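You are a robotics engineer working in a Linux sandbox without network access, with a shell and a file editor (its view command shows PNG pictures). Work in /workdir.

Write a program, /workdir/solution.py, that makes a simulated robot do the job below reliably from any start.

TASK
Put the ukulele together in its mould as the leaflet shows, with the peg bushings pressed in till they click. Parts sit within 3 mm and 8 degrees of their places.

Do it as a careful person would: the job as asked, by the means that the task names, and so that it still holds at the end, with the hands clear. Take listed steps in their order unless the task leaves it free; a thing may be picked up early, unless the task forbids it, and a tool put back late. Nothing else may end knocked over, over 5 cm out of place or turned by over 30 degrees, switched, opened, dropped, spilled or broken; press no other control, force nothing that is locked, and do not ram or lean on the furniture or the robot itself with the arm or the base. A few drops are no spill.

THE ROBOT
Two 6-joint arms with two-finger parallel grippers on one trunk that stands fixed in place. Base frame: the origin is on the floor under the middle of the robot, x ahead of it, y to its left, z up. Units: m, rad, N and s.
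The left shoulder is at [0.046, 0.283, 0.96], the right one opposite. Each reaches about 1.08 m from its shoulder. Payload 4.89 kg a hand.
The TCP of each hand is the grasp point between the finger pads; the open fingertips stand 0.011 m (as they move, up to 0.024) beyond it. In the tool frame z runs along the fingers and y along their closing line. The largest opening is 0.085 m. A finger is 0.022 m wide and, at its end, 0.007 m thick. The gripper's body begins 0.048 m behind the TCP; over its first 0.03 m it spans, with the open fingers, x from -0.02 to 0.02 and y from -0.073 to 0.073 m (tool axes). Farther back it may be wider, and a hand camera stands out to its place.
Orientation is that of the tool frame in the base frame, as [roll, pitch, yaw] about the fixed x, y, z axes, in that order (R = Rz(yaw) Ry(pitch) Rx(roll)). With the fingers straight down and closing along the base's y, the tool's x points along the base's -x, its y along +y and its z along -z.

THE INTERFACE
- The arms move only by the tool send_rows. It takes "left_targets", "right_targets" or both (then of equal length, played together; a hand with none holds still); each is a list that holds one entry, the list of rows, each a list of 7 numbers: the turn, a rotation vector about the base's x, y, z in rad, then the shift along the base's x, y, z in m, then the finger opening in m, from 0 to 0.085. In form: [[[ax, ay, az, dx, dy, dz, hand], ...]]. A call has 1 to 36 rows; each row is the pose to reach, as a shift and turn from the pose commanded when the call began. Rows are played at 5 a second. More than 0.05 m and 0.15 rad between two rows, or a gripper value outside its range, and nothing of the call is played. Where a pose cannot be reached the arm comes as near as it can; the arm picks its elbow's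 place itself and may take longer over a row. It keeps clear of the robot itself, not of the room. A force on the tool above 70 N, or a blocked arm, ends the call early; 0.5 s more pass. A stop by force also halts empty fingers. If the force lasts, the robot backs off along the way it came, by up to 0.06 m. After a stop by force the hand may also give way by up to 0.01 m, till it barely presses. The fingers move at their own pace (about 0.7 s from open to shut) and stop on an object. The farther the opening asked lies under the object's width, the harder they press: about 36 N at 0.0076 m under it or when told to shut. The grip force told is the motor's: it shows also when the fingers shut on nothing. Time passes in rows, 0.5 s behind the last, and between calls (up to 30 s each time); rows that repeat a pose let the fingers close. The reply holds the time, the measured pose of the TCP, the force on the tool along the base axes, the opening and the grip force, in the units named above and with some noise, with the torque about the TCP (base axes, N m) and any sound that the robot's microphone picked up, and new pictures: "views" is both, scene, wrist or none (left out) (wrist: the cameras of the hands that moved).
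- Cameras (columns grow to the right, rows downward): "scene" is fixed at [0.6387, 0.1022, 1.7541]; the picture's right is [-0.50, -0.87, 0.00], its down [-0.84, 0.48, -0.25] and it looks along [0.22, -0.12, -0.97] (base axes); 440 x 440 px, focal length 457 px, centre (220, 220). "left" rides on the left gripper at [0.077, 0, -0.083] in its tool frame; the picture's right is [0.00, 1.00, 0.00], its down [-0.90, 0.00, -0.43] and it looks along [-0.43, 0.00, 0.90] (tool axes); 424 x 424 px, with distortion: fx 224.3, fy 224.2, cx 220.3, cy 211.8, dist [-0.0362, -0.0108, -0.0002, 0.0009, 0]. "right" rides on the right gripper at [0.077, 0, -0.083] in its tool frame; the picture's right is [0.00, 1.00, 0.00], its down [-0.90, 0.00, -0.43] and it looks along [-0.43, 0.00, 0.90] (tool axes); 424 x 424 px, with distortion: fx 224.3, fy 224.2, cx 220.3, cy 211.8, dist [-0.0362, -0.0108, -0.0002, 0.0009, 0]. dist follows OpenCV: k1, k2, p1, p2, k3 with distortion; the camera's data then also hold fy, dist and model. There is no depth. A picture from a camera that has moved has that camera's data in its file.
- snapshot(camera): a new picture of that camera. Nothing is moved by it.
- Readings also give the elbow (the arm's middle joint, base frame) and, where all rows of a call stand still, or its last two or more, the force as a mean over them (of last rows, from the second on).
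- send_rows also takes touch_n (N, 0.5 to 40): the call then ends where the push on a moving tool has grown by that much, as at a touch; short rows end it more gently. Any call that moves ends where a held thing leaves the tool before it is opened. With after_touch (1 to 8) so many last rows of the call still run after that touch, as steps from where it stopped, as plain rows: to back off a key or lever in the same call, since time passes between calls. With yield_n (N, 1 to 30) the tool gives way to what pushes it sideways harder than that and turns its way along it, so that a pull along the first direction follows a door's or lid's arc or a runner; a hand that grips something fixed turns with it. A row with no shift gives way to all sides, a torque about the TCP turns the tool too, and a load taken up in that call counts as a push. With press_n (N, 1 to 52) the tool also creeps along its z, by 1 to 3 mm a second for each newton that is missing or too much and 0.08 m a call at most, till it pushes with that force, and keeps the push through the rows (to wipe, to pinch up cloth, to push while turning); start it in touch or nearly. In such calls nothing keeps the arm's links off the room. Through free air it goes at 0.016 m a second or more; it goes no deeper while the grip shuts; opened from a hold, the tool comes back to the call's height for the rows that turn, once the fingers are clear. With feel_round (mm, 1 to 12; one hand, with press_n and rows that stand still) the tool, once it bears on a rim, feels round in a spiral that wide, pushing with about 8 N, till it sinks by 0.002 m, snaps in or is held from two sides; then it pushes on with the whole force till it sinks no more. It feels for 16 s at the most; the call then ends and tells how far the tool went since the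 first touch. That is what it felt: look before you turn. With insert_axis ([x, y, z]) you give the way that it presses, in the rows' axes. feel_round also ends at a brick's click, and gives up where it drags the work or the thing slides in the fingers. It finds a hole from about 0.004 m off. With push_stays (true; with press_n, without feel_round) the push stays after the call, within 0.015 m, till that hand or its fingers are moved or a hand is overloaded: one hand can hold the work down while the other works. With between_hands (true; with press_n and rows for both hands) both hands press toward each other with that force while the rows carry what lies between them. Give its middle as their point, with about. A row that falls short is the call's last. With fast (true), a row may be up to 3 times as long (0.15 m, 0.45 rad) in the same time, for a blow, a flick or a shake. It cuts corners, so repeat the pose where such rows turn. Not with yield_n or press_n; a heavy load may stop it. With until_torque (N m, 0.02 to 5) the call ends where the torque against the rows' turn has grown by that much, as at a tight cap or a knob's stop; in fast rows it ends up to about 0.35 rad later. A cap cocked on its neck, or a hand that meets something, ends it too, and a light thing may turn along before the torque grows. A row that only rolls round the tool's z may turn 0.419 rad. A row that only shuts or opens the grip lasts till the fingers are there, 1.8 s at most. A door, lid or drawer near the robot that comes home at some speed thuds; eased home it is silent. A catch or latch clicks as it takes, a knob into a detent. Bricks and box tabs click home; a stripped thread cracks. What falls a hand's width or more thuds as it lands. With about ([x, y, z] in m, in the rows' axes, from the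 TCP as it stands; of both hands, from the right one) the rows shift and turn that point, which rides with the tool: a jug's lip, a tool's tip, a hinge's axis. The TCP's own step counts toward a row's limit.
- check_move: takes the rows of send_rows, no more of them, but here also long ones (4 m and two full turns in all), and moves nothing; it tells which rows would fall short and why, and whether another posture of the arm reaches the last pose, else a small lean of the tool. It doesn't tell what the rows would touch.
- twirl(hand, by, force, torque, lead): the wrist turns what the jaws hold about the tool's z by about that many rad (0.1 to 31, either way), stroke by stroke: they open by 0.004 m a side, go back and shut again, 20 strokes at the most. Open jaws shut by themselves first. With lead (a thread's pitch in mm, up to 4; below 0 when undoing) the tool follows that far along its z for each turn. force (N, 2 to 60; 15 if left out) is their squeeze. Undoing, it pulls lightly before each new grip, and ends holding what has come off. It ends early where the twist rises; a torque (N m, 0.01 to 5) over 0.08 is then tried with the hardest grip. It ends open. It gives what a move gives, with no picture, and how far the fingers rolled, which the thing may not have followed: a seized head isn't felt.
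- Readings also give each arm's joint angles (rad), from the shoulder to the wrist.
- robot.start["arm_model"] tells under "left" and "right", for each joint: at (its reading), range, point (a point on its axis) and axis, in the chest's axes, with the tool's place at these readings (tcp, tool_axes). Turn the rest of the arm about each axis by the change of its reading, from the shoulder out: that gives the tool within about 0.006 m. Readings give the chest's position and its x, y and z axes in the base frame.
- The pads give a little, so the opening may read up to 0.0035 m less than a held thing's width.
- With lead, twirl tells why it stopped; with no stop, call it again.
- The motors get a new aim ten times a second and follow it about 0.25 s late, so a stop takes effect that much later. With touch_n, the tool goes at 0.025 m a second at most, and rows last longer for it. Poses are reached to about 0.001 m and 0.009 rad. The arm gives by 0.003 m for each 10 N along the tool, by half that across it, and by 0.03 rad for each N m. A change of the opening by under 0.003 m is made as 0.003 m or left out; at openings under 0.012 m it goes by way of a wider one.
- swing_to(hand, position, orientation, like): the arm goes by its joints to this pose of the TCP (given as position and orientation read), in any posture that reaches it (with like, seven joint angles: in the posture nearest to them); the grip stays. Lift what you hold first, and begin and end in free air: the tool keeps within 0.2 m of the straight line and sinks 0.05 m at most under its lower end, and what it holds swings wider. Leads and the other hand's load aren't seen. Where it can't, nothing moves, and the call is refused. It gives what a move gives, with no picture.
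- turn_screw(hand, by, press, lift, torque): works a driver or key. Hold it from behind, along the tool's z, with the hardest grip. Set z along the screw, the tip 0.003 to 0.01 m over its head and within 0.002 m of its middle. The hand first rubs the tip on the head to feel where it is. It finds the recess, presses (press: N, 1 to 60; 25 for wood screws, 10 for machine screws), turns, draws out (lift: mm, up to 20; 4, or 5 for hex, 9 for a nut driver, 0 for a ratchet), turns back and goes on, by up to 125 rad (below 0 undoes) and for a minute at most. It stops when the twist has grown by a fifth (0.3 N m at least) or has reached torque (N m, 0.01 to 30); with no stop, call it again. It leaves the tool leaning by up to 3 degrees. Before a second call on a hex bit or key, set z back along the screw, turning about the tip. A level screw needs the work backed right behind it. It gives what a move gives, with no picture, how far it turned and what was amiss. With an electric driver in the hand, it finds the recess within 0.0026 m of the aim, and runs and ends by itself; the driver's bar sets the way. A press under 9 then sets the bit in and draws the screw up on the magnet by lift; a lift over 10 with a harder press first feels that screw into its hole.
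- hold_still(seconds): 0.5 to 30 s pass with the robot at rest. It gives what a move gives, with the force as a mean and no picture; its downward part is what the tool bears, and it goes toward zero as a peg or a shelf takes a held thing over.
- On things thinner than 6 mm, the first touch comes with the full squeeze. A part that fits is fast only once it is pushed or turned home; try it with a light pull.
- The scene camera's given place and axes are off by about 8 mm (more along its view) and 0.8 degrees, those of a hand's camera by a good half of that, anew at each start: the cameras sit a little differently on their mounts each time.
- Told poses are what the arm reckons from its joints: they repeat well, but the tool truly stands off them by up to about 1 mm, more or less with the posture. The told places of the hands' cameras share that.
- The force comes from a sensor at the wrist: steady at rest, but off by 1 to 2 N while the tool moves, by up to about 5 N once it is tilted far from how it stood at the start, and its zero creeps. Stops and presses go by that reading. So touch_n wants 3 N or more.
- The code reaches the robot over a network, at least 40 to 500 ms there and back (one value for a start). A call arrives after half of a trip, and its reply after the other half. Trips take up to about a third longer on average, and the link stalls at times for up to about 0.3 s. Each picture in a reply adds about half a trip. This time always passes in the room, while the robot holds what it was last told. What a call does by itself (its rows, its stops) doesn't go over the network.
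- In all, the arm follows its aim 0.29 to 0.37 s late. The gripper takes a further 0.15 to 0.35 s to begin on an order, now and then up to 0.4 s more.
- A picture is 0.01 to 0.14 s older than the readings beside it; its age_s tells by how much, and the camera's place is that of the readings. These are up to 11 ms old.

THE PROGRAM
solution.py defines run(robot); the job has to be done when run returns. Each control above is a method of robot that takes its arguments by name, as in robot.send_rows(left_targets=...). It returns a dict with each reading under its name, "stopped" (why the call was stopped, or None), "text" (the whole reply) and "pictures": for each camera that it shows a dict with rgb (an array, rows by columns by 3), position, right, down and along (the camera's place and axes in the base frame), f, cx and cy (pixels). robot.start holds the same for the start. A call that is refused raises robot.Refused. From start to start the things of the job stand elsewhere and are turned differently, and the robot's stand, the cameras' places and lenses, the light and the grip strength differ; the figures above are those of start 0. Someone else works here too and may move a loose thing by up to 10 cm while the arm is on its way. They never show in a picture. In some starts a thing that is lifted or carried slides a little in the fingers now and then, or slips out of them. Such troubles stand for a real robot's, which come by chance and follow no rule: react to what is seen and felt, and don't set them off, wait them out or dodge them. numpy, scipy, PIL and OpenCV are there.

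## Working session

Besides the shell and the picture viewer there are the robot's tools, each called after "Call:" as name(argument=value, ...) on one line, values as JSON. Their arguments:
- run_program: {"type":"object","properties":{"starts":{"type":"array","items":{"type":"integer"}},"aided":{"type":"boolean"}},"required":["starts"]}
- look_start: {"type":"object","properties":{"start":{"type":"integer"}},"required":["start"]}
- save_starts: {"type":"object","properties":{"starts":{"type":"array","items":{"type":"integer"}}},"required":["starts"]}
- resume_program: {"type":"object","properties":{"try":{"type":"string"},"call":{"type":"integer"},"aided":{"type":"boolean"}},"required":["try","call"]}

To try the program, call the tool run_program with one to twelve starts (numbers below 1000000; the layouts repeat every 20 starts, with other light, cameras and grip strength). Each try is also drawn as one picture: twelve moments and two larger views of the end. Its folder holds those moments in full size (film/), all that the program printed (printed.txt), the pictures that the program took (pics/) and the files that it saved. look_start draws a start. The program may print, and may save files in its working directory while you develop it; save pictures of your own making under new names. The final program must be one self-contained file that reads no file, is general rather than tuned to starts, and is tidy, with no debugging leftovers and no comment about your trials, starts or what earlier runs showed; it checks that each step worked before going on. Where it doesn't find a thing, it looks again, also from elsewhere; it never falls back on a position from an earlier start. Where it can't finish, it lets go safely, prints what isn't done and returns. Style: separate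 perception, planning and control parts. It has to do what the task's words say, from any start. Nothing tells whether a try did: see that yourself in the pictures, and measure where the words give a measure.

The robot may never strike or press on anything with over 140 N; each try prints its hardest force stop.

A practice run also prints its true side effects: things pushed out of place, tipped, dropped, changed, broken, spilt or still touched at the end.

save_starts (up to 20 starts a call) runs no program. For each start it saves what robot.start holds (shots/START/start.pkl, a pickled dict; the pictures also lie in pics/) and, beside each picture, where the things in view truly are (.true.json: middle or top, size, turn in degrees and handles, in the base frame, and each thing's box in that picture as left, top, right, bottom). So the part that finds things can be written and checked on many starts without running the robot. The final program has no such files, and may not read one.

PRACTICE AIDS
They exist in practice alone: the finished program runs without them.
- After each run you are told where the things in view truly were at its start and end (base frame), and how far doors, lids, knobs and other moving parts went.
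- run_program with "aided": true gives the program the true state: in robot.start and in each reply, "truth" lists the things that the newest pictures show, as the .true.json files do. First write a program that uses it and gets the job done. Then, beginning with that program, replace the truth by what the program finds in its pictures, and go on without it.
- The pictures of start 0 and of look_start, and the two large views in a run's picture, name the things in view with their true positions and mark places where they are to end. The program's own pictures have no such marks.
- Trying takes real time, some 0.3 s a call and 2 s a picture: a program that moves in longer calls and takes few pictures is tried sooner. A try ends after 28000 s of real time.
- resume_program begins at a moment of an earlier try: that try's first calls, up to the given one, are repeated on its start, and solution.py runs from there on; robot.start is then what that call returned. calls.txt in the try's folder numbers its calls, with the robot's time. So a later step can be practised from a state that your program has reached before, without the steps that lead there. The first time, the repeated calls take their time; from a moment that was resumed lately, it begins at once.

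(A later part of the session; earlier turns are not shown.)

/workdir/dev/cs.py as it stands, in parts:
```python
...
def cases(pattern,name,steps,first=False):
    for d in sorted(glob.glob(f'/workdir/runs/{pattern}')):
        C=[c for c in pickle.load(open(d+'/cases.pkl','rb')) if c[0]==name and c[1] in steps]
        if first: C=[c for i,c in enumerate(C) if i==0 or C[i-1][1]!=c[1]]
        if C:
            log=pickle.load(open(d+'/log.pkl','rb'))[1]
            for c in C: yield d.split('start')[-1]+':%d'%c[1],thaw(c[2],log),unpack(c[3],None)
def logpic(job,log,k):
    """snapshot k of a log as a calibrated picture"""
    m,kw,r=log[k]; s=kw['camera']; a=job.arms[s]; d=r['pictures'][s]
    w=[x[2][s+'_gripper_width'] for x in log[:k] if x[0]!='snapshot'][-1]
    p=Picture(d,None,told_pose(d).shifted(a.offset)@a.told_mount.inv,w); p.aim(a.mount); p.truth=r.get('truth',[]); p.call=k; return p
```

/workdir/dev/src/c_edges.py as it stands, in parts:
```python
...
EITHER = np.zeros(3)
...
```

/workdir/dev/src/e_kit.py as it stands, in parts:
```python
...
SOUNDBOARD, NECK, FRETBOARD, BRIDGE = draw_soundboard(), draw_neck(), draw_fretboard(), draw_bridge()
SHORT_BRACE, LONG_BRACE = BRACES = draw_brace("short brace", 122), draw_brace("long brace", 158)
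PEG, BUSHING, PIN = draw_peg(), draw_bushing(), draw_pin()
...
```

View /workdir/v/a.png

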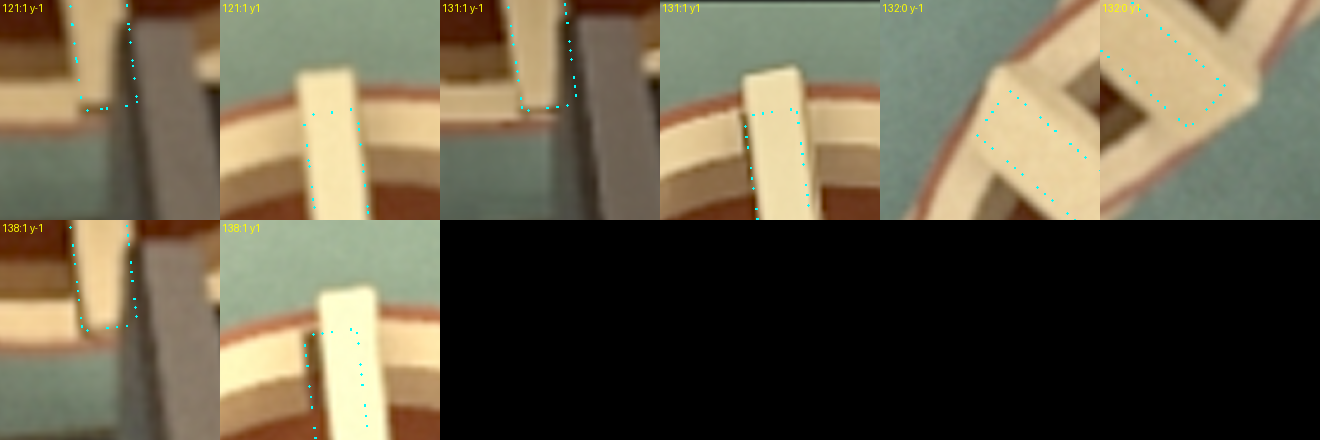

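```bash
cd /workdir/runs
for s in 133 139; do echo == $s; awk '/^STEP 1 /{exit} {print}' 039_start$s/trace.txt | grep -E 'shove|ferry|TRUTH|look_for|PRINT' | sed -E 's/ +/ /g; s/short brace //; s/\[ /[/g' | cut -c1-120 | head -10; done; echo == 132; awk '/^STEP 1 /{p=1} /^STEP 2 /{exit} p{print}' 039_start132/trace.txt | grep -E 'shove|ferry|TRUTH|look_for|PRINT|reloc' | sed -E 's/ +/ /g; s/long brace //; s/\[ /[/g' | cut -c1-120 | tail -7;  echo == 127; awk '/^STEP 17 /{p=1} p{print}' 039_start127/trace.txt | grep -E 'sight|host|feel|lower|seated|TRUTH|PRINT' | sed -E 's/ +/ /g; s/\[ /[/g' | cut -c1-120 | head -10
```

```text
== 133
 shove [1018.4 141.8 751.9] yaw-187.8 up[-0. -0.11 0.99] lean31 az8 [20.28 125.3 0.17] call 26
 look_for [1038.42 267.16 751.85] ['[1010.7 151. 743. ] yaw-189.3 up[-1. 0. 0.]']
 TRUTH [([1011.0, 152.0, 743.0], -9.0, 90)]
 shove [1011.3 150.9 742.3] yaw-189.2 up[-1. 0. 0.] lean27 az8 [11.12 59.43 0.02] call 42
 look_for [1021.81 209.97 742.32] ['[1000.3 176.6 742.8] yaw0.0 up[-1. -0. -0.]']
 TRUTH [([1001.0, 177.0, 743.0], 0.0, 90)]
 shove [1000.4 176.4 742.3] yaw0.0 up[-1. -0. 0.] lean19 az-30 [1.14 43.34 -0.26] call 56
 look_for [1001.14 219.74 742.32] ['[1000.6 209.3 743.1] yaw-0.0 up[-1. -0. -0.]']
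 TRUTH [([1001.0, 210.0, 743.0], 180.0, 90)]
 shove [1001.2 209. 742.8] yaw-0.1 up[-1. -0. -0.] lean14 az8 [0.9 52.12 -0.18] call 70
== 139
 shove [1021.7 171.2 752. ] yaw-186.9 up[-0.01 0.11 0.99] lean29 az8 [13.25 93.59 0.08] call 27
 look_for [1034.56 265.18 752.01] ['[1021.6 176.4 752.3] yaw-189.5 up[0. 0.1 0.99]']
 TRUTH [([1022.0, 178.0, 752.0], -9.0, 6)]
 shove [1021.9 176.3 751.6] yaw-189.5 up[0. 0.1 0.99] lean27 az8 [16.18 89.45 0.02] call 41
 look_for [1037.99 265.93 751.56] ['[1013.1 179.9 743.6] yaw-11.5 up[-1. -0. -0.]']
 TRUTH [([1014.0, 181.0, 743.0], 165.0, 90)]
 shove [1013.4 179.9 744.1] yaw-11.5 up[-1. -0. 0.] lean22 az0 [5.91 27.44 -0.02] call 54
 look_for [1019.1 206.98 744.09] ['[1014.7 202.4 743.8] yaw-193.0 up[-1. 0. 0.]']
 TRUTH [([1015.0, 204.0, 743.0], 167.0, 90)]
 shove [1015.1 201.9 743.9] yaw-193.0 up[-1. 0. 0.] lean18 az-15 [12.6 54.56 0. ] call 70
== 132
 relocate [-3.98 0.07 -0.03 0.19 -0.33 -21.54] m0.01 a0.02 n336
PRINT long brace: the has moved
 look_for [1079.44 167.75 745.09] []
 TRUTH [([1001.0, 307.0, 746.0], 23.0, 0)]
 look_for [959.58 -4.11 739.31] []
 TRUTH [([960.0, -49.0, 806.0], 90.0, 61)]
PRINT TROUBLE 1 no is to be found
== 127
 feel 4 asked -10.3 went [0.3 -0.1 -10.3] False F [-0.5 0.1 0.7] w 0.0172
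 sight moved [-1.22 -1.09 -2.85] [-6.85 4.15 0.03] ('truth', [-0.7, 2.2, 0.6], 1, 8)
 measure_host [0.13 -0.09 -0.43 -0.06 0.02 0.26] m0.93 a0.96 n88
 feel 3 asked -16.8 went [-0.1 0. -4.7] True F [0.1 -0.5 -0.4] w 0.0075
 lower False [-1.07 0.45 18.27]
 sight moved [-0.65 -0.66 0.41] [0.08 0.37 0.05] ('truth', [0.1, 2.3, 2.0], 11, 1)
 measure_host [-0.88 0.36 -0.35 -0.29 -0.15 -2.59] m0.94 a0.94 n80
 feel 3 asked -16.8 went [-0.3 0. -6.1] True F [0.1 -0.9 -1. ] w 0.0075
 lower False [-2.95 -1.56 10.77]
 sight moved [-1.65 -0.92 0.06] [6.16 -3.74 0.01] ('truth', [3.1, 6.3, 7.3], 44, 7)
```

```bash
cd /workdir; wc dev/src/*; ls dev; ls | head -50
```

```text
   105    345   3030 dev/src/a_base.py
   177    908   7288 dev/src/c_edges.py
    56    412   2405 dev/src/d_hand.py
   276   1830  13764 dev/src/e_kit.py
   158    923   7569 dev/src/f_picture.py
   124    795   6532 dev/src/g_search.py
   246   1541  12312 dev/src/h_bench.py
   102    636   4892 dev/src/m_kinematics.py
    54    295   2327 dev/src/n_relief.py
   185   1010   8181 dev/src/o_grips.py
   123    940   6262 dev/src/p_braces.py
   145    760   7074 dev/src/s_arm.py
   418   1955  18679 dev/src/t_job.py
  2169  12350 100315 total
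b1.py
b10.py
b11.py
b2.py
b3.py
b4.py
b5.py
b6.py
b7.py
b8.py
b9.py
ba.py
build.sh
c1.py
c10.py
c2.py
c3.py
c4.py
c5.py
c6.py
c7.py
c8.py
c9.py
cal0.pkl
cal1.pkl
cal2.pkl
chain.txt
cs.py
e1.py
e2.py
e3.py
e4.py
e5.py
ed.py
f1.py
f2.py
f3.py
fs.py
g1.pkl
g1.py
g1b.py
g2.pkl
g2.py
kin.py
mock.py
n1.py
n2.py
n3.py
old
ov.py
pg.py
q1.py
q2.py
q3.py
rec.py
sh.py
show.py
src
t1.py
t2.py
t3.py
t4.py
t5.py
tk.py
tr.py
tr.sh
x1.py
x2.py
x3.py
x4.py
x5.py
xlib.py
z1.py
z2.py
z3.py
z4.py
z5.py
z6.py
z7.py
z8.py
dev
pics
runs
shots
solution.py
start0
v
```

```bash
cd /workdir/dev/src; cat a_base.py c_edges.py d_hand.py e_kit.py
```

```text
"""Assembles the soprano ukulele in its mould, in the order of the leaflet.

The file has five parts: geometry, the kit's drawings, perception, planning and control.
Lengths are in metres and angles in radians, except in the drawings, which are in millimetres.
"""
from copy import copy
from dataclasses import dataclass, field
from functools import lru_cache
from itertools import product, takewhile

import cv2
import numpy as np
from scipy.interpolate import CubicSpline
from scipy.spatial import ConvexHull, cKDTree
from scipy.spatial.transform import Rotation

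# ======================================================================================
# Geometry
# ======================================================================================

MM = 1e-3
DEG = np.pi / 180
X, Y, Z = np.eye(3)


def unit(v):
    v = np.asarray(v, float)
    return v / np.maximum(np.linalg.norm(v, axis=-1, keepdims=True), 1e-12)


def turn(vector):
    """The rotation matrix of a rotation vector."""
    return Rotation.from_rotvec(np.asarray(vector, float)).as_matrix()


def turn_vector(matrix):
    return Rotation.from_matrix(matrix).as_rotvec()


def turn_between(a, b):
    """The least rotation that takes one direction to another."""
    axis = np.cross(a, b)
    return turn(unit(axis) * np.arctan2(np.linalg.norm(axis), a @ b))


def wrap(angle, period=2 * np.pi):
    return (angle + period / 2) % period - period / 2


def heading(angle):
    return np.array([np.cos(angle), np.sin(angle), 0.0])


def bearing(vector):
    return float(np.arctan2(vector[1], vector[0]))


class Pose:
    """A rigid placement: position p and rotation matrix R."""

    def __init__(self, p=(0, 0, 0), R=None):
        self.p = np.array(p, float)
        self.R = np.eye(3) if R is None else np.array(R, float)

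    @staticmethod
    def level(p, yaw):
        return Pose(p, turn(Z * yaw))

    def __matmul__(self, other):
        return Pose(self.p + self.R @ other.p, self.R @ other.R)

    def __call__(self, points):
        return np.asarray(points) @ self.R.T + self.p

    @property
    def inv(self):
        return Pose(-self.p @ self.R, self.R.T)

    @property
    def yaw(self):
        return bearing(self.R[:, 0])

    @property
    def tilt(self):
        return float(np.arccos(np.clip(self.R[2, 2], -1, 1)))

    def shifted(self, step):
        return Pose(self.p + step, self.R)

    def at_height(self, z):
        return Pose(np.r_[self.p[:2], z], self.R)

    def toward(self, other, share):
        """The pose that lies this share of the way to the other."""
        return Pose(self.p + (other.p - self.p) * share, turn(turn_vector(other.R @ self.R.T) * share) @ self.R)

    def apart(self, other):
        """The distance and the angle to the other pose."""
        return np.linalg.norm(other.p - self.p), np.linalg.norm(turn_vector(other.R @ self.R.T))

    def nudged(self, twist):
        """This pose shifted along and turned about its own axes."""
        return self @ Pose(twist[:3], turn(twist[3:]))




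# ======================================================================================
# Drawings of the gripper and the kit
# ======================================================================================

@dataclass
class Edges:
    """Sample points on the outlines that a part shows, in the part's own frame."""
    point: np.ndarray
    tangent: np.ndarray
    outward: np.ndarray
    tint: np.ndarray

    @staticmethod
    def join(parts):
        return Edges(*(np.concatenate([getattr(e, name) for e in parts])
                       for name in ("point", "tangent", "outward", "tint")))

    def only(self, chosen):
        return Edges(self.point[chosen], self.tangent[chosen], self.outward[chosen],
                     self.tint[chosen])


# How the inside of an outline differs from its outside, as weights on log red, green, blue.
LIGHTER = np.array([0.35, 0.45, 0.2])
DARKER = -LIGHTER
REDDER = np.array([1.0, -1.0, 0.0])
WARMER = np.array([0.7, 0.0, -0.7])
PALER = 0.6 * (LIGHTER + WARMER)
EITHER = np.zeros(3)


class Outline:
    """A level line through corners (mm), with the inside on its left.

    With a depth it is the top of a wall. Where that wall faces the camera, 'facing' says
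    whether its "top" edge, its "foot" or "none" of them is to be matched.
    """

    def __init__(self, corners, z, tint, closed=True, depth=0.0, facing="top", pitch=2.0,
                 margin=0.8):
        corners = np.asarray(corners, float)
        ends = np.roll(corners, -1, 0)
        points, tangents = [], []
        for a, b in list(zip(corners, ends))[:None if closed else -1]:
            length = np.linalg.norm(b - a)
            count = max(1, round((length - 2 * margin) / pitch))
            at = margin + (np.arange(count) + 0.5) / count * (length - 2 * margin)
            points.append(a + np.outer(at / length, b - a))
            tangents.append(np.tile(unit(b - a), (count, 1)))
        points, tangents = np.concatenate(points), np.concatenate(tangents)
        tangents = np.c_[tangents, np.zeros(len(points))]
        self.edges = Edges(np.c_[points, np.full(len(points), z)] * MM, tangents,
                           np.cross(tangents, Z), np.tile(tint, (len(points), 1)))
        self.depth, self.facing = depth * MM, facing

    def __call__(self, eye):
        e = self.edges
        if self.facing == "top":
            return e
        faces = np.sum((eye - e.point) * e.outward, 1) > 0
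        if self.facing == "none":
            return e.only(~faces)
        return Edges(e.point - np.outer(faces, Z * self.depth), e.tangent, e.outward, e.tint)


def ring(x, y, diameter, z, tint, count=14, **wall):
    angles = np.arange(count) * 2 * np.pi / count
    radius = diameter / 2 / np.cos(np.pi / count)
    corners = np.c_[x + radius * np.cos(angles), y + radius * np.sin(angles)]
    return Outline(corners, z, tint, pitch=99, margin=0, **wall)


def arc_toward_eye(outline, least):
    """The part of a ring whose normals make at least this cosine with the way to the eye."""
    def arc(eye):
        edges = outline(eye)
        return edges.only(edges.outward @ unit(eye * (1, 1, 0)) > least)
    return arc


def box(x, y, length, width, z, tint, **wall):
    corners = np.array([(-1, -1), (1, -1), (1, 1), (-1, 1)]) * (length / 2, width / 2) + (x, y)
    return Outline(corners, z, tint, **wall)


def both_sides(corners, z, tint, **wall):
    """An open line on the side of negative y, and its mirror image."""
    corners = np.asarray(corners, float)
    return [Outline(c, z, tint, closed=False, **wall) for c in (corners, corners[::-1] * (1, -1))]


def curve(knots, inset=0.0, count=90):
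    """A smooth line through the knots, moved to its left by inset."""
    knots = np.asarray(knots, float)
    marks = np.r_[0, np.cumsum(np.linalg.norm(np.diff(knots, axis=0), axis=1))]
    spline, at = CubicSpline(marks, knots), np.linspace(0, marks[-1], count)
    return spline(at) + inset * unit(spline(at, 1))[:, ::-1] * (-1, 1)


class Shape:
    """The outlines by which a part is recognised."""

    def __init__(self, *outlines):
        self.outlines = outlines

    def __call__(self, eye):
        return Edges.join([outline(eye) for outline in self.outlines])

    def above(self, level):
        """What shows of a part that is sunk in up to this level (mm)."""
        return Shape(*[outline.above(level * MM) if isinstance(outline, Silhouette) else outline
                       for outline in self.outlines])

    def on_any_ground(self, eye):
        """The same edges, whichever side of them is the lighter."""
        edges = self(eye)
        return Edges(edges.point, edges.tangent, edges.outward, 0 * edges.tint)


def line(a, b, outward, tint, count=8):
    """A straight edge from a to b (mm) that is always in view."""
    points = np.linspace(a, b, count) * MM
    edges = Edges(points, *(np.tile(v, (count, 1)) for v in (unit(np.subtract(b, a)), outward, tint)))
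    return lambda eye: edges


def prism(corners, low, high):
    """The corner points of an upright convex piece."""
    return np.array([(x, y, z) for z in (low, high) for x, y in corners]) * MM


def block(x, y, length, width, low, high):
    return prism(np.array([(-1, -1), (1, -1), (1, 1), (-1, 1)]) * (length / 2, width / 2) + (x, y), low, high)


def turned(*profile, x=0.0, y=0.0):
    """The points of a convex piece with round sections, each given as (diameter, z)."""
    angles = np.arange(24) * np.pi / 12
    return np.array([(x + d / 2 * np.cos(a), y + d / 2 * np.sin(a), z) for d, z in profile for a in angles]) * MM


class Silhouette:
    """The outer outline of convex pieces, as seen from any side."""

    def __init__(self, pieces, tint, pitch=1.2):
        self.pieces, self.tint, self.pitch = pieces, tint, pitch * MM

    def above(self, level):
        pieces = [np.maximum(piece, (-1, -1, level)) for piece in self.pieces if piece[:, 2].max() > level]
        return Silhouette(pieces, self.tint, self.pitch / MM)

    def __call__(self, eye):
        ahead = unit(np.concatenate(self.pieces).mean(0) - eye)
        across = np.linalg.svd(ahead[None])[2][1:]
        across[1] = np.cross(ahead, across[0])

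        def flat(points):
            return np.float32(1e3 * (points - eye) @ across.T / ((points - eye) @ ahead)[:, None])

        rims = [piece[cv2.convexHull(flat(piece), returnPoints=False)[:, 0]] for piece in self.pieces]
        found = []
        for rim in rims:
            steps = np.roll(rim, -1, 0) - rim
            seen = np.linalg.norm(np.cross(steps, ahead), axis=1) + 1e-9
            marks = np.r_[0, np.cumsum(seen)]
            at = np.arange(self.pitch / 2, marks[-1], self.pitch)
            side = np.searchsorted(marks, at) - 1
            points = rim[side] + steps[side] * ((at - marks[side]) / seen[side])[:, None]
            edges = Edges(points, unit(steps[side]), unit(np.cross(steps[side], points - eye)),
                          np.tile(self.tint, (len(at), 1)))
            others = [flat(other) for other in rims if other is not rim]
            found.append(edges.only(np.array([
                all(cv2.pointPolygonTest(other, tuple(map(float, p)), True) < -4 for other in others)
                for p in flat(points)], bool)))
        return Edges.join(found)


# The gripper, in its tool frame.
CAMERA_MOUNT = Pose([0.0769, 0, -0.0834], [[0, -0.9026, -0.4305], [1, 0, 0], [0, -0.4305, 0.9026]])
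WIDEST = 0.085
FINGER_WIDTH = 0.022


def fingertip(opening):
    """How far the fingertips stand beyond the TCP; they swing forward as they close."""
    return np.sqrt(0.0575 ** 2 - (0.037 - (WIDEST - opening) / 2) ** 2) - 0.033


def hand_pieces(opening):
    """The gripper as convex pieces: fingers, their links, the body and the camera."""
    y, tip = opening / 2 / MM, fingertip(opening) / MM
    sections = [
        (11, [(y, tip), (y + 7, tip), (y + 7, tip - 38), (y, tip - 38)]),
        (8, [(y + 7, tip - 4), (y + 13, tip - 8), (y + 16, tip - 38), (y + 2, tip - 38)]),
        (14, [(y + 2, tip - 36), (y + 14, tip - 36), (y + 31, tip - 48), (y + 31, tip - 57), (y + 2, tip - 52)]),
        (20, [(y + 1, tip - 42), (y + 8, tip - 38), (y + 15, tip - 45), (21, -78), (6, -74)]),
        (14, [(y + 20, tip - 47), (y + 31, tip - 48), (58 + y / 4, -62 - y / 2), (58 + y / 4, -95), (28, -90)]),
    ]
    pieces = [np.array([(x, side * a, b) for x in (-half, half) for a, b in corners]) * MM
              for half, corners in sections for side in (-1, 1)]
    return pieces + [block(0, 0, 62, 32, -80, -58), turned((76, -63), (76, -190))]


CAMERA_HOUSING = block(70, 0, 64, 56, -135, -70)


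def finger_edges(opening):
    """The edges of the fingers that show in the hand's own camera."""
    y, tip = opening / 2 / MM, fingertip(opening) / MM
    lines = []
    for side in (-1, 1):
        for a, b, outward, tint, count in [
                ((-11, 0.08, -7), (-11, 0.08, -30), -X, DARKER, 8),
                ((-5, -0.12, -0.38), (4, -0.12, -0.38), Z, DARKER, 5),
                ((11, 1.43, -8), (11, 1.43, -33), -Y, LIGHTER, 8),
                ((11, 6.64, -18), (11, 6.64, -33), Y, LIGHTER, 8),
                ((11, 2.5, -37.5), (11, 5.8, -37.5), -Z, LIGHTER, 4)]:
            mirror = np.array([1, side, 1])
            lines.append(line(np.add(a, (0, y, tip)) * mirror, np.add(b, (0, y, tip)) * mirror,
                              outward * mirror, tint, count))
    return Shape(*lines)


def ahead(tool):
    """The level direction that is up in the picture of the tool's camera."""
    return unit(np.cross(Z, tool.R[:, 1]))


def way_out(tool):
    """The steepest way up between the pads."""
    return unit(Z - tool.R[:, 1] * tool.R[2, 1])


@dataclass(eq=False)
class Pinch:
    """Where a part may be held (mm). Without a closing line it is round and any will do.

    'depth' is how far below the point the fingers reach, 'gap' how much wider they come.
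    A part is put in only by a pinch that holds it 'steady'.
    """
    point: tuple
    closing: np.ndarray | None
    width: float
    depth: float
    gap: float = 9.0
    cost: float = 0.0
    steady: bool = True


@dataclass(eq=False)
class Kind:
    """The drawing of a part, with its underside at z = 0.

    'rests' are the heights (mm) above the bench at which it may stand, 'pocket' is how deep it
    stands in the tray, 'turns' the number of ways round that it fits (0: any) and 'grain' the
    mesh (mm) on which it is searched. 'slant' is how far (degrees) it may lie from level,
    and 'likeness' the share of its edges that has to show.
    """
    name: str
    shape: Shape
    pieces: list
    pinches: list = field(default_factory=list)
    rests: tuple = (0,)
    pocket: float = 0.0
    turns: int = 1
    grain: float = 3.0
    slant: float = 0.1
    likeness: float = 0.5
    in_hand: Shape | None = None

    def __post_init__(self):
        self.corners = np.concatenate(self.pieces)
        self.middle = (self.corners.min(0) + self.corners.max(0)) / 2
        self.radius = np.linalg.norm(self.corners - self.middle, axis=1).max()


def mirrored(points):
    return np.r_[points, np.asarray(points)[::-1] * (1, -1)]


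# The mould, the body, the soundboard and the neck share their x and y: x runs from the neck
# joint toward the tail.
WAIST = np.array([(0.55, 0), (0.71, 15), (1.87, 31.88), (4.93, 42.54), (12.63, 53.31), (25.27, 61.23),
                  (42, 64.15), (59.9, 61.59), (77.88, 55.55), (94.01, 52.26), (110.41, 55.45),
                  (130.38, 66.26), (152.04, 77.89), (178, 82.15), (202.09, 77.72), (220.28, 65.27),
                  (232.86, 46.37), (239.81, 22.25), (240.28, 0)]) * (1, -1)
HEAD = np.array([(-289.14, 0), (-285.5, 10.18), (-281.48, 20), (-276.96, 25.92), (-266, 28.06),
                 (-240, 27.83), (-217.96, 26.29), (-209.62, 24.26), (-204.59, 20)]) * (1, -1)
PEG_PLACES = [(x, y) for x in (-260.8, -223.85) for y in (15, -15)]
NOTCHES = [(42.88, 61), (178.81, 79)]
BRACE_SECTION = (7, 11.7)
NECK_DOWELS = (-170.62, -14.66)
PIN_ROW = (21, 7, -7, -21)
BOARD, NEST, REST, RIM = 12, 37.1, 51.7, 64.3
NECK_TOP, HEAD_TOP, BRIDGE_TOP = 52.1, 49.25, 8.5


def draw_mould():
    side, lining, inner = curve(WAIST, 3.0), curve(WAIST, 2.0), curve(WAIST, 7.5)
    outlines = [box(x, y, 16.5, 7.05, NEST, DARKER) for x, y in PEG_PLACES]
    outlines += [
        box(-242.33, 0, 77.2, 60.5, NEST, LIGHTER, pitch=5, margin=4),
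        Outline([(23.5, -45), (23.5, 45)], RIM, LIGHTER, closed=False, pitch=4),
        Outline([(227.5, 35), (227.5, -35)], RIM, LIGHTER, closed=False, pitch=4),
        *both_sides([(12.7, 0), (12.7, -9.7), (0, -7)], RIM, LIGHTER, pitch=1.5, margin=1.5)]
    for stretch in (lining[4:21], lining[25:60], lining[64:]):
        outlines += both_sides(stretch, RIM, LIGHTER, pitch=99)
    for x, y in NOTCHES:
        for cheek in ([(x - 3.75, -y), (x - 3.75, 4 - y)], [(x + 3.75, 4 - y), (x + 3.75, -y)]):
            outlines += both_sides(cheek, RIM, LIGHTER, pitch=1, margin=0.5)
    pieces = [block(-158, 0, 274, 71, 0, BOARD),
              prism(mirrored([(-21, -35), (-13, -84), (128, -94), (257, -94)]), 0, BOARD),
              block(-242.33, 0, 77.2, 60.5, BOARD, NEST), block(-159, 0, 24, 32, BOARD, REST),
              prism(mirrored(side[side[:, 0] < 24]), BOARD, RIM),
              prism(mirrored(side[side[:, 0] > 227]), BOARD, RIM)]
    for y in (-1, 1):
        pieces += [prism(np.r_[side[k:k + 5], inner[k:k + 5]] * (1, y), BOARD, RIM) for k in range(16, 80, 4)]
        pieces += [turned((7, BOARD), (7, 74), x=x, y=y * out) for x, out in ((11.5, 58), (95, 56.5), (221, 72))]
    return Kind("mould", Shape(*outlines), pieces)


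def draw_base_board():
    """What shows of the mould beside the neck."""
    return Shape(*both_sides([(-195, -35.2), (-23, -35.2)], BOARD, PALER, facing="none", pitch=4),
                 *both_sides([(-20.5, -40), (-14, -80)], BOARD, PALER, facing="none"),
                 *both_sides([(-11, -84.2), (20, -84.2)], BOARD, PALER, facing="none", pitch=3))


def draw_hollow():
    """The open body as it shows from afar: red inside its pale lining."""
    inner = curve(WAIST, 7.5, 36)
    inner = mirrored(inner[(inner[:, 0] > 23.5) & (inner[:, 0] < 228)])
    return Kind("body", Shape(Outline(inner, RIM, REDDER, pitch=9)), [prism(inner, 0, RIM)], grain=4)


def draw_soundboard():
    side = curve(WAIST)
    shape = Shape(ring(82.8, 0, 43.3, 2.5, DARKER, count=40),
                  *[ring(164.3, y, 4.8, 2.5, DARKER, count=10) for y in PIN_ROW],
                  *both_sides(side[3:], 2.5, LIGHTER, pitch=99, facing="none"),
                  *both_sides([(13.4, 0), (13.4, -10.56), (0, -7.75)], 2.5, LIGHTER, pitch=2, margin=1.5, facing="none"))
    pieces = [prism(mirrored(bout[::3]), 0, 2.5) for bout in (side[side[:, 0] < 100], side[side[:, 0] > 90])]
    pinches = []
    for outer in mirrored(side[8:12]):
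        closing = unit(np.array([82.8, 0]) - outer)
        width = np.linalg.norm(np.array([82.8, 0]) - outer) - 21
        pinches.append(Pinch((*(outer + closing * width / 2), 1.25), np.r_[closing, 0], width, 8, 12))
    return Kind("soundboard", shape, pieces, pinches, rests=(12, 0))


def dowel(x, y, foot):
    """A round-topped locating pin."""
    sections = [(3 * np.cos(angle), foot + 3.2 + 1.5 * np.sin(angle)) for angle in (0, 0.4, 0.8, 1.2, 1.5)]
    return Silhouette([turned((3, foot), *sections, x=x, y=y)], -REDDER, 0.8)


def draw_neck_top():
    """What the fretboard is lined up with."""
    return Shape(*[dowel(x, 0, NECK_TOP) for x in NECK_DOWELS],
                 *both_sides([(-190, -18.08), (-5, -22.4)], NECK_TOP, REDDER, facing="none", pitch=8))


def draw_neck():
    head = curve(HEAD, count=30)
    shape = Shape(*[ring(x, y, 8.3, HEAD_TOP, DARKER) for x, y in PEG_PLACES],
                  *[dowel(x, 0, NECK_TOP) for x in NECK_DOWELS],
                  *both_sides([(-190, -18.06), (0, -22.54), (0, -6), (12.07, -8.5), (12.07, 0)], NECK_TOP, REDDER,
                              facing="none", pitch=3),
                  *both_sides(head, HEAD_TOP, REDDER, facing="none", pitch=99))
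    pieces = [prism(mirrored(head[::3]), 37, HEAD_TOP), block(-197.3, 0, 3.6, 35, NECK_TOP, NECK_TOP + 3),
              prism(mirrored([(-205, -18), (0, -22.54)]), 32, NECK_TOP),
              block(-20, 0, 40, 43, 0, NECK_TOP), block(6, 0, 12, 17, 0, NECK_TOP)]
    return Kind("neck", shape, pieces, [Pinch((x, 0, NECK_TOP - 6), Y, 45 + x * 0.047, 10, 14) for x in (-115, -100)],
                slant=0.4)


def draw_fretboard():
    corners = mirrored([(-114.5, -17.96), (114.5, -23.51)])
    shape = Shape(Outline(corners, 4.7, REDDER, facing="none", pitch=4),
                  *[ring(x, 0, 4.6, 4.7, LIGHTER, count=10) for x in (-35.67, -6.63, 31.15, 81.22)],
                  *[ring(x, 0, 3.5, 4.7, DARKER, count=8) for x in (-95.3, 60.68)])
    pinches = [Pinch((x, 0, 3), Y, 41.5 + x * 0.048, 3.2, 12, abs(x) / 40) for x in (0, -20, 20)]
    return Kind("fretboard", shape, [prism(corners, 0, 5)], pinches, rests=(12, 0), grain=2)


def draw_bridge():
    body = block(0, 0, 24, 70, 0, BRIDGE_TOP)
    shape = Shape(Silhouette([body], REDDER, 2.5), box(-6, 0, 3.53, 50.7, BRIDGE_TOP, DARKER, pitch=3),
                  *[ring(5.55, y, 5.1, BRIDGE_TOP, DARKER - REDDER, count=10) for y in PIN_ROW],
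                  *[ring(0, y, 3.5, BRIDGE_TOP, DARKER - REDDER, count=8) for y in (-30, 30)])
    pinches = [Pinch((0, 0, 5.5), X, 24, 4.2), Pinch((0, 0, 5.5), Y, 70, 4.2)]
    return Kind("bridge", shape, [body], pinches, rests=(0, 14), grain=1.5)


def draw_bar(name, width, length, height, pinch):
    body = block(0, 0, width, length, 0, height)
    return Kind(name, Shape(Silhouette([body], PALER, width / 2.5)), [body], [pinch], rests=(11, 0), pocket=3, turns=2,
                grain=1.2, in_hand=Shape(Silhouette([body], EITHER, width / 8)))


def draw_brace(name, length):
    width, height = BRACE_SECTION
    body = block(0, 0, width, length, 0, height)
    sides = np.array([X, -X, Z, -Z])
    faces = [Silhouette([body[(body - body.mean(0)) @ side > 0]], PALER, 2.5) for side in sides]

    def nearest_face(eye):
        return faces[np.argmax(sides @ eye)](eye)

    places = [y for y in np.arange(-60, 61, 10) if abs(y) < length / 2 - 12]
    pinches = [Pinch((0, y, z), closing, across, depth, cost=abs(y) / 20, steady=abs(y) < 25)
               for y in places for z, closing, across, depth in ((8, X, width, 5), (height / 2, Z, height, 2.6))]
    return Kind(name, Shape(nearest_face, Silhouette([body], WARMER, 5)), [body], pinches, rests=(8, 4, 0), turns=2,
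                grain=2, slant=0.4, in_hand=Shape(Silhouette([body], EITHER, 0.9)))


def draw_peg():
    pieces = [block(0, 0, 16, 6.4, 0, 11.6), turned((13.1, 11.6), (13.1, 26.2)), turned((5, 26.2), (5, 49.7))]
    shape = Shape(Silhouette(pieces[1:], EITHER), ring(0, 0, 13.1, 26.2, WARMER), ring(0, 0, 3, 49.7, LIGHTER, count=8))
    in_hand = Shape(arc_toward_eye(ring(0, 0, 13, 26.2, EITHER, count=32), -0.75),
                    Silhouette([turned((4.9, 26.2), (4.9, 48.2), (3.6, 48.8))], EITHER, 0.9))
    return Kind("tuning peg", shape, pieces, [Pinch((0, 0, 20), None, 13.1, 7)], rests=(5, 0), pocket=9, turns=2,
                grain=1.2, in_hand=in_hand)


def draw_bushing():
    pieces = [turned((7.8, 0), (7.8, 6.8)), turned((12.4, 6.8), (12.4, 9.7))]
    shape = Shape(Silhouette(pieces, PALER), ring(0, 0, 5.6, 9.7, DARKER, count=12))
    return Kind("peg bushing", shape, pieces, [Pinch((0, 0, 8.2), None, 12.4, 3.5, 7)], rests=(14, 0), turns=0, grain=1.2)


def draw_pin():
    egg = [(7.8 * np.sqrt(1 - t * t), 25.5 + 5.5 * t) for t in (-0.85, -0.7, -0.4, 0, 0.4, 0.7, 0.88)]
    pieces = [turned((4.2, 0), (4.5, 21)), turned(*egg)]
    shape = Shape(Silhouette(pieces, DARKER), ring(0, 0, 2.8, 30.3, LIGHTER, count=8))
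    return Kind("bridge pin", shape, pieces, [Pinch((0, 0, 25.5), None, 7.8, 5)], rests=(4,), pocket=10, turns=0, grain=1.0)


def draw_tray():
    posts = [(x, 18) for x in (38, 74, 110, 146)]
    shape = Shape(box(0, 0, 341, 68, 14, np.array([0, -1.0, 1.0]), pitch=8, facing="none"),
                  *[ring(x, y, 4.5, 20, WARMER, count=8) for x, y in posts])
    return Kind("tray", shape, [block(0, 0, 341, 68, 0, 14), *[turned((5, 14), (5, 21), x=x, y=y) for x, y in posts]], grain=2)


def draw_rack():
    shape = Shape(*[box(x, 0, 10, 56, 8, REDDER, pitch=3) for x in (-40, 40)],
                  *both_sides([(-33, -9), (33, -9)], 4, WARMER, pitch=4))
    return Kind("rack", shape, [block(-40, 0, 10, 56, 0, 8), block(40, 0, 10, 56, 0, 8), block(0, 0, 70, 18, 0, 4)],
                turns=2, grain=2, likeness=0.3)


MOULD, HOLLOW, TRAY, RACK = draw_mould(), draw_hollow(), draw_tray(), draw_rack()
SOUNDBOARD, NECK, FRETBOARD, BRIDGE = draw_soundboard(), draw_neck(), draw_fretboard(), draw_bridge()
SHORT_BRACE, LONG_BRACE = BRACES = draw_brace("short brace", 122), draw_brace("long brace", 158)
PEG, BUSHING, PIN = draw_peg(), draw_bushing(), draw_pin()
NUT = draw_bar("nut", 4.8, 35.5, 9.5, Pinch((0, 0, 7.3), X, 4.8, 3))
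SADDLE = draw_bar("saddle", 3, 49.6, 11.3, Pinch((0, 0, 8.8), X, 3, 3.6))


@dataclass(eq=False)
class Step:
    """One part's way into its host. All heights are in millimetres.

    The part meets its host at 'entry' above its seat, where its 'keys' have to be within
    'play' of their places. It may be let go 'early' above its seat, and hides up to 'sunk'.
    A 'lead_in' lists the (x, z) by which it passes its seat on the way down, 'views' the
    steps back and aside from which it is sighted, and 'nudge' is the force (N) that helps it over a rim.
    """
    kind: Kind
    host: Kind
    place: tuple
    entry: float
    keys: list
    play: float = 0.25
    early: float = 0.0
    drops: bool = False
    sunk: float = 0.0
    lead_in: tuple = ()
    views: tuple = ((22, 0),)
    nudge: float = 8.0
    landmarks: Shape | None = None

    @property
    def seat(self):
        return Pose(np.array(self.place) * MM)


def leaflet():
    """The steps in the order of the leaflet."""
    steps = [Step(kind, MOULD, (x, 0, RIM - 11.7), 11.7, [(0, -y), (0, y)], play=0.4, early=11, drops=True, sunk=11)
             for kind, (x, y) in zip(BRACES, NOTCHES)]
    steps += [Step(SOUNDBOARD, MOULD, (0, 0, RIM), 9.7, [(10, 0), (220, 0)], play=0.45, early=3.5)]
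    steps += [Step(PEG, MOULD, (x, y, NEST - 10.1), 10.1, [(-7, 0), (7, 0)], sunk=10.1) for x, y in PEG_PLACES]
    steps += [Step(NECK, MOULD, (0, 0, RIM + 2.5 - NECK_TOP), NECK_TOP, [(6, 0)], play=0.4,
                   lead_in=((-1.6, 42), (-0.4, 29)), nudge=0, landmarks=draw_base_board())]
    steps += [Step(BUSHING, NECK, (x, y, HEAD_TOP - 6.8), 19.6, [(0, 0)], play=0.3, early=9, drops=True, sunk=6.8)
              for x, y in PEG_PLACES]
    steps += [Step(FRETBOARD, NECK, (-75.33, 0, NECK_TOP), 4.7, [(-95, 0), (61, 0)], play=0.3,
                   views=((130, 36), (22, 36)), landmarks=draw_neck_top()),
              Step(BRIDGE, SOUNDBOARD, (158.75, 0, 2.5), 4.5, [(0, -30), (0, 30)]),
              Step(NUT, NECK, (-192.7, 0, NECK_TOP), 5, [(0, -15), (0, 15)], early=1.5, sunk=3,
                   views=((42, 0),)),
              Step(SADDLE, BRIDGE, (-6, 0, BRIDGE_TOP - 5), 5, [(0, -24), (0, 24)], early=0.5, sunk=5,
                   views=((60, 0),))]
    steps += [Step(PIN, BRIDGE, (5.55, y, BRIDGE_TOP - 22.3), 22.3, [(0, 0)], early=8, drops=True, sunk=22.3) for y in PIN_ROW]
    return steps
```

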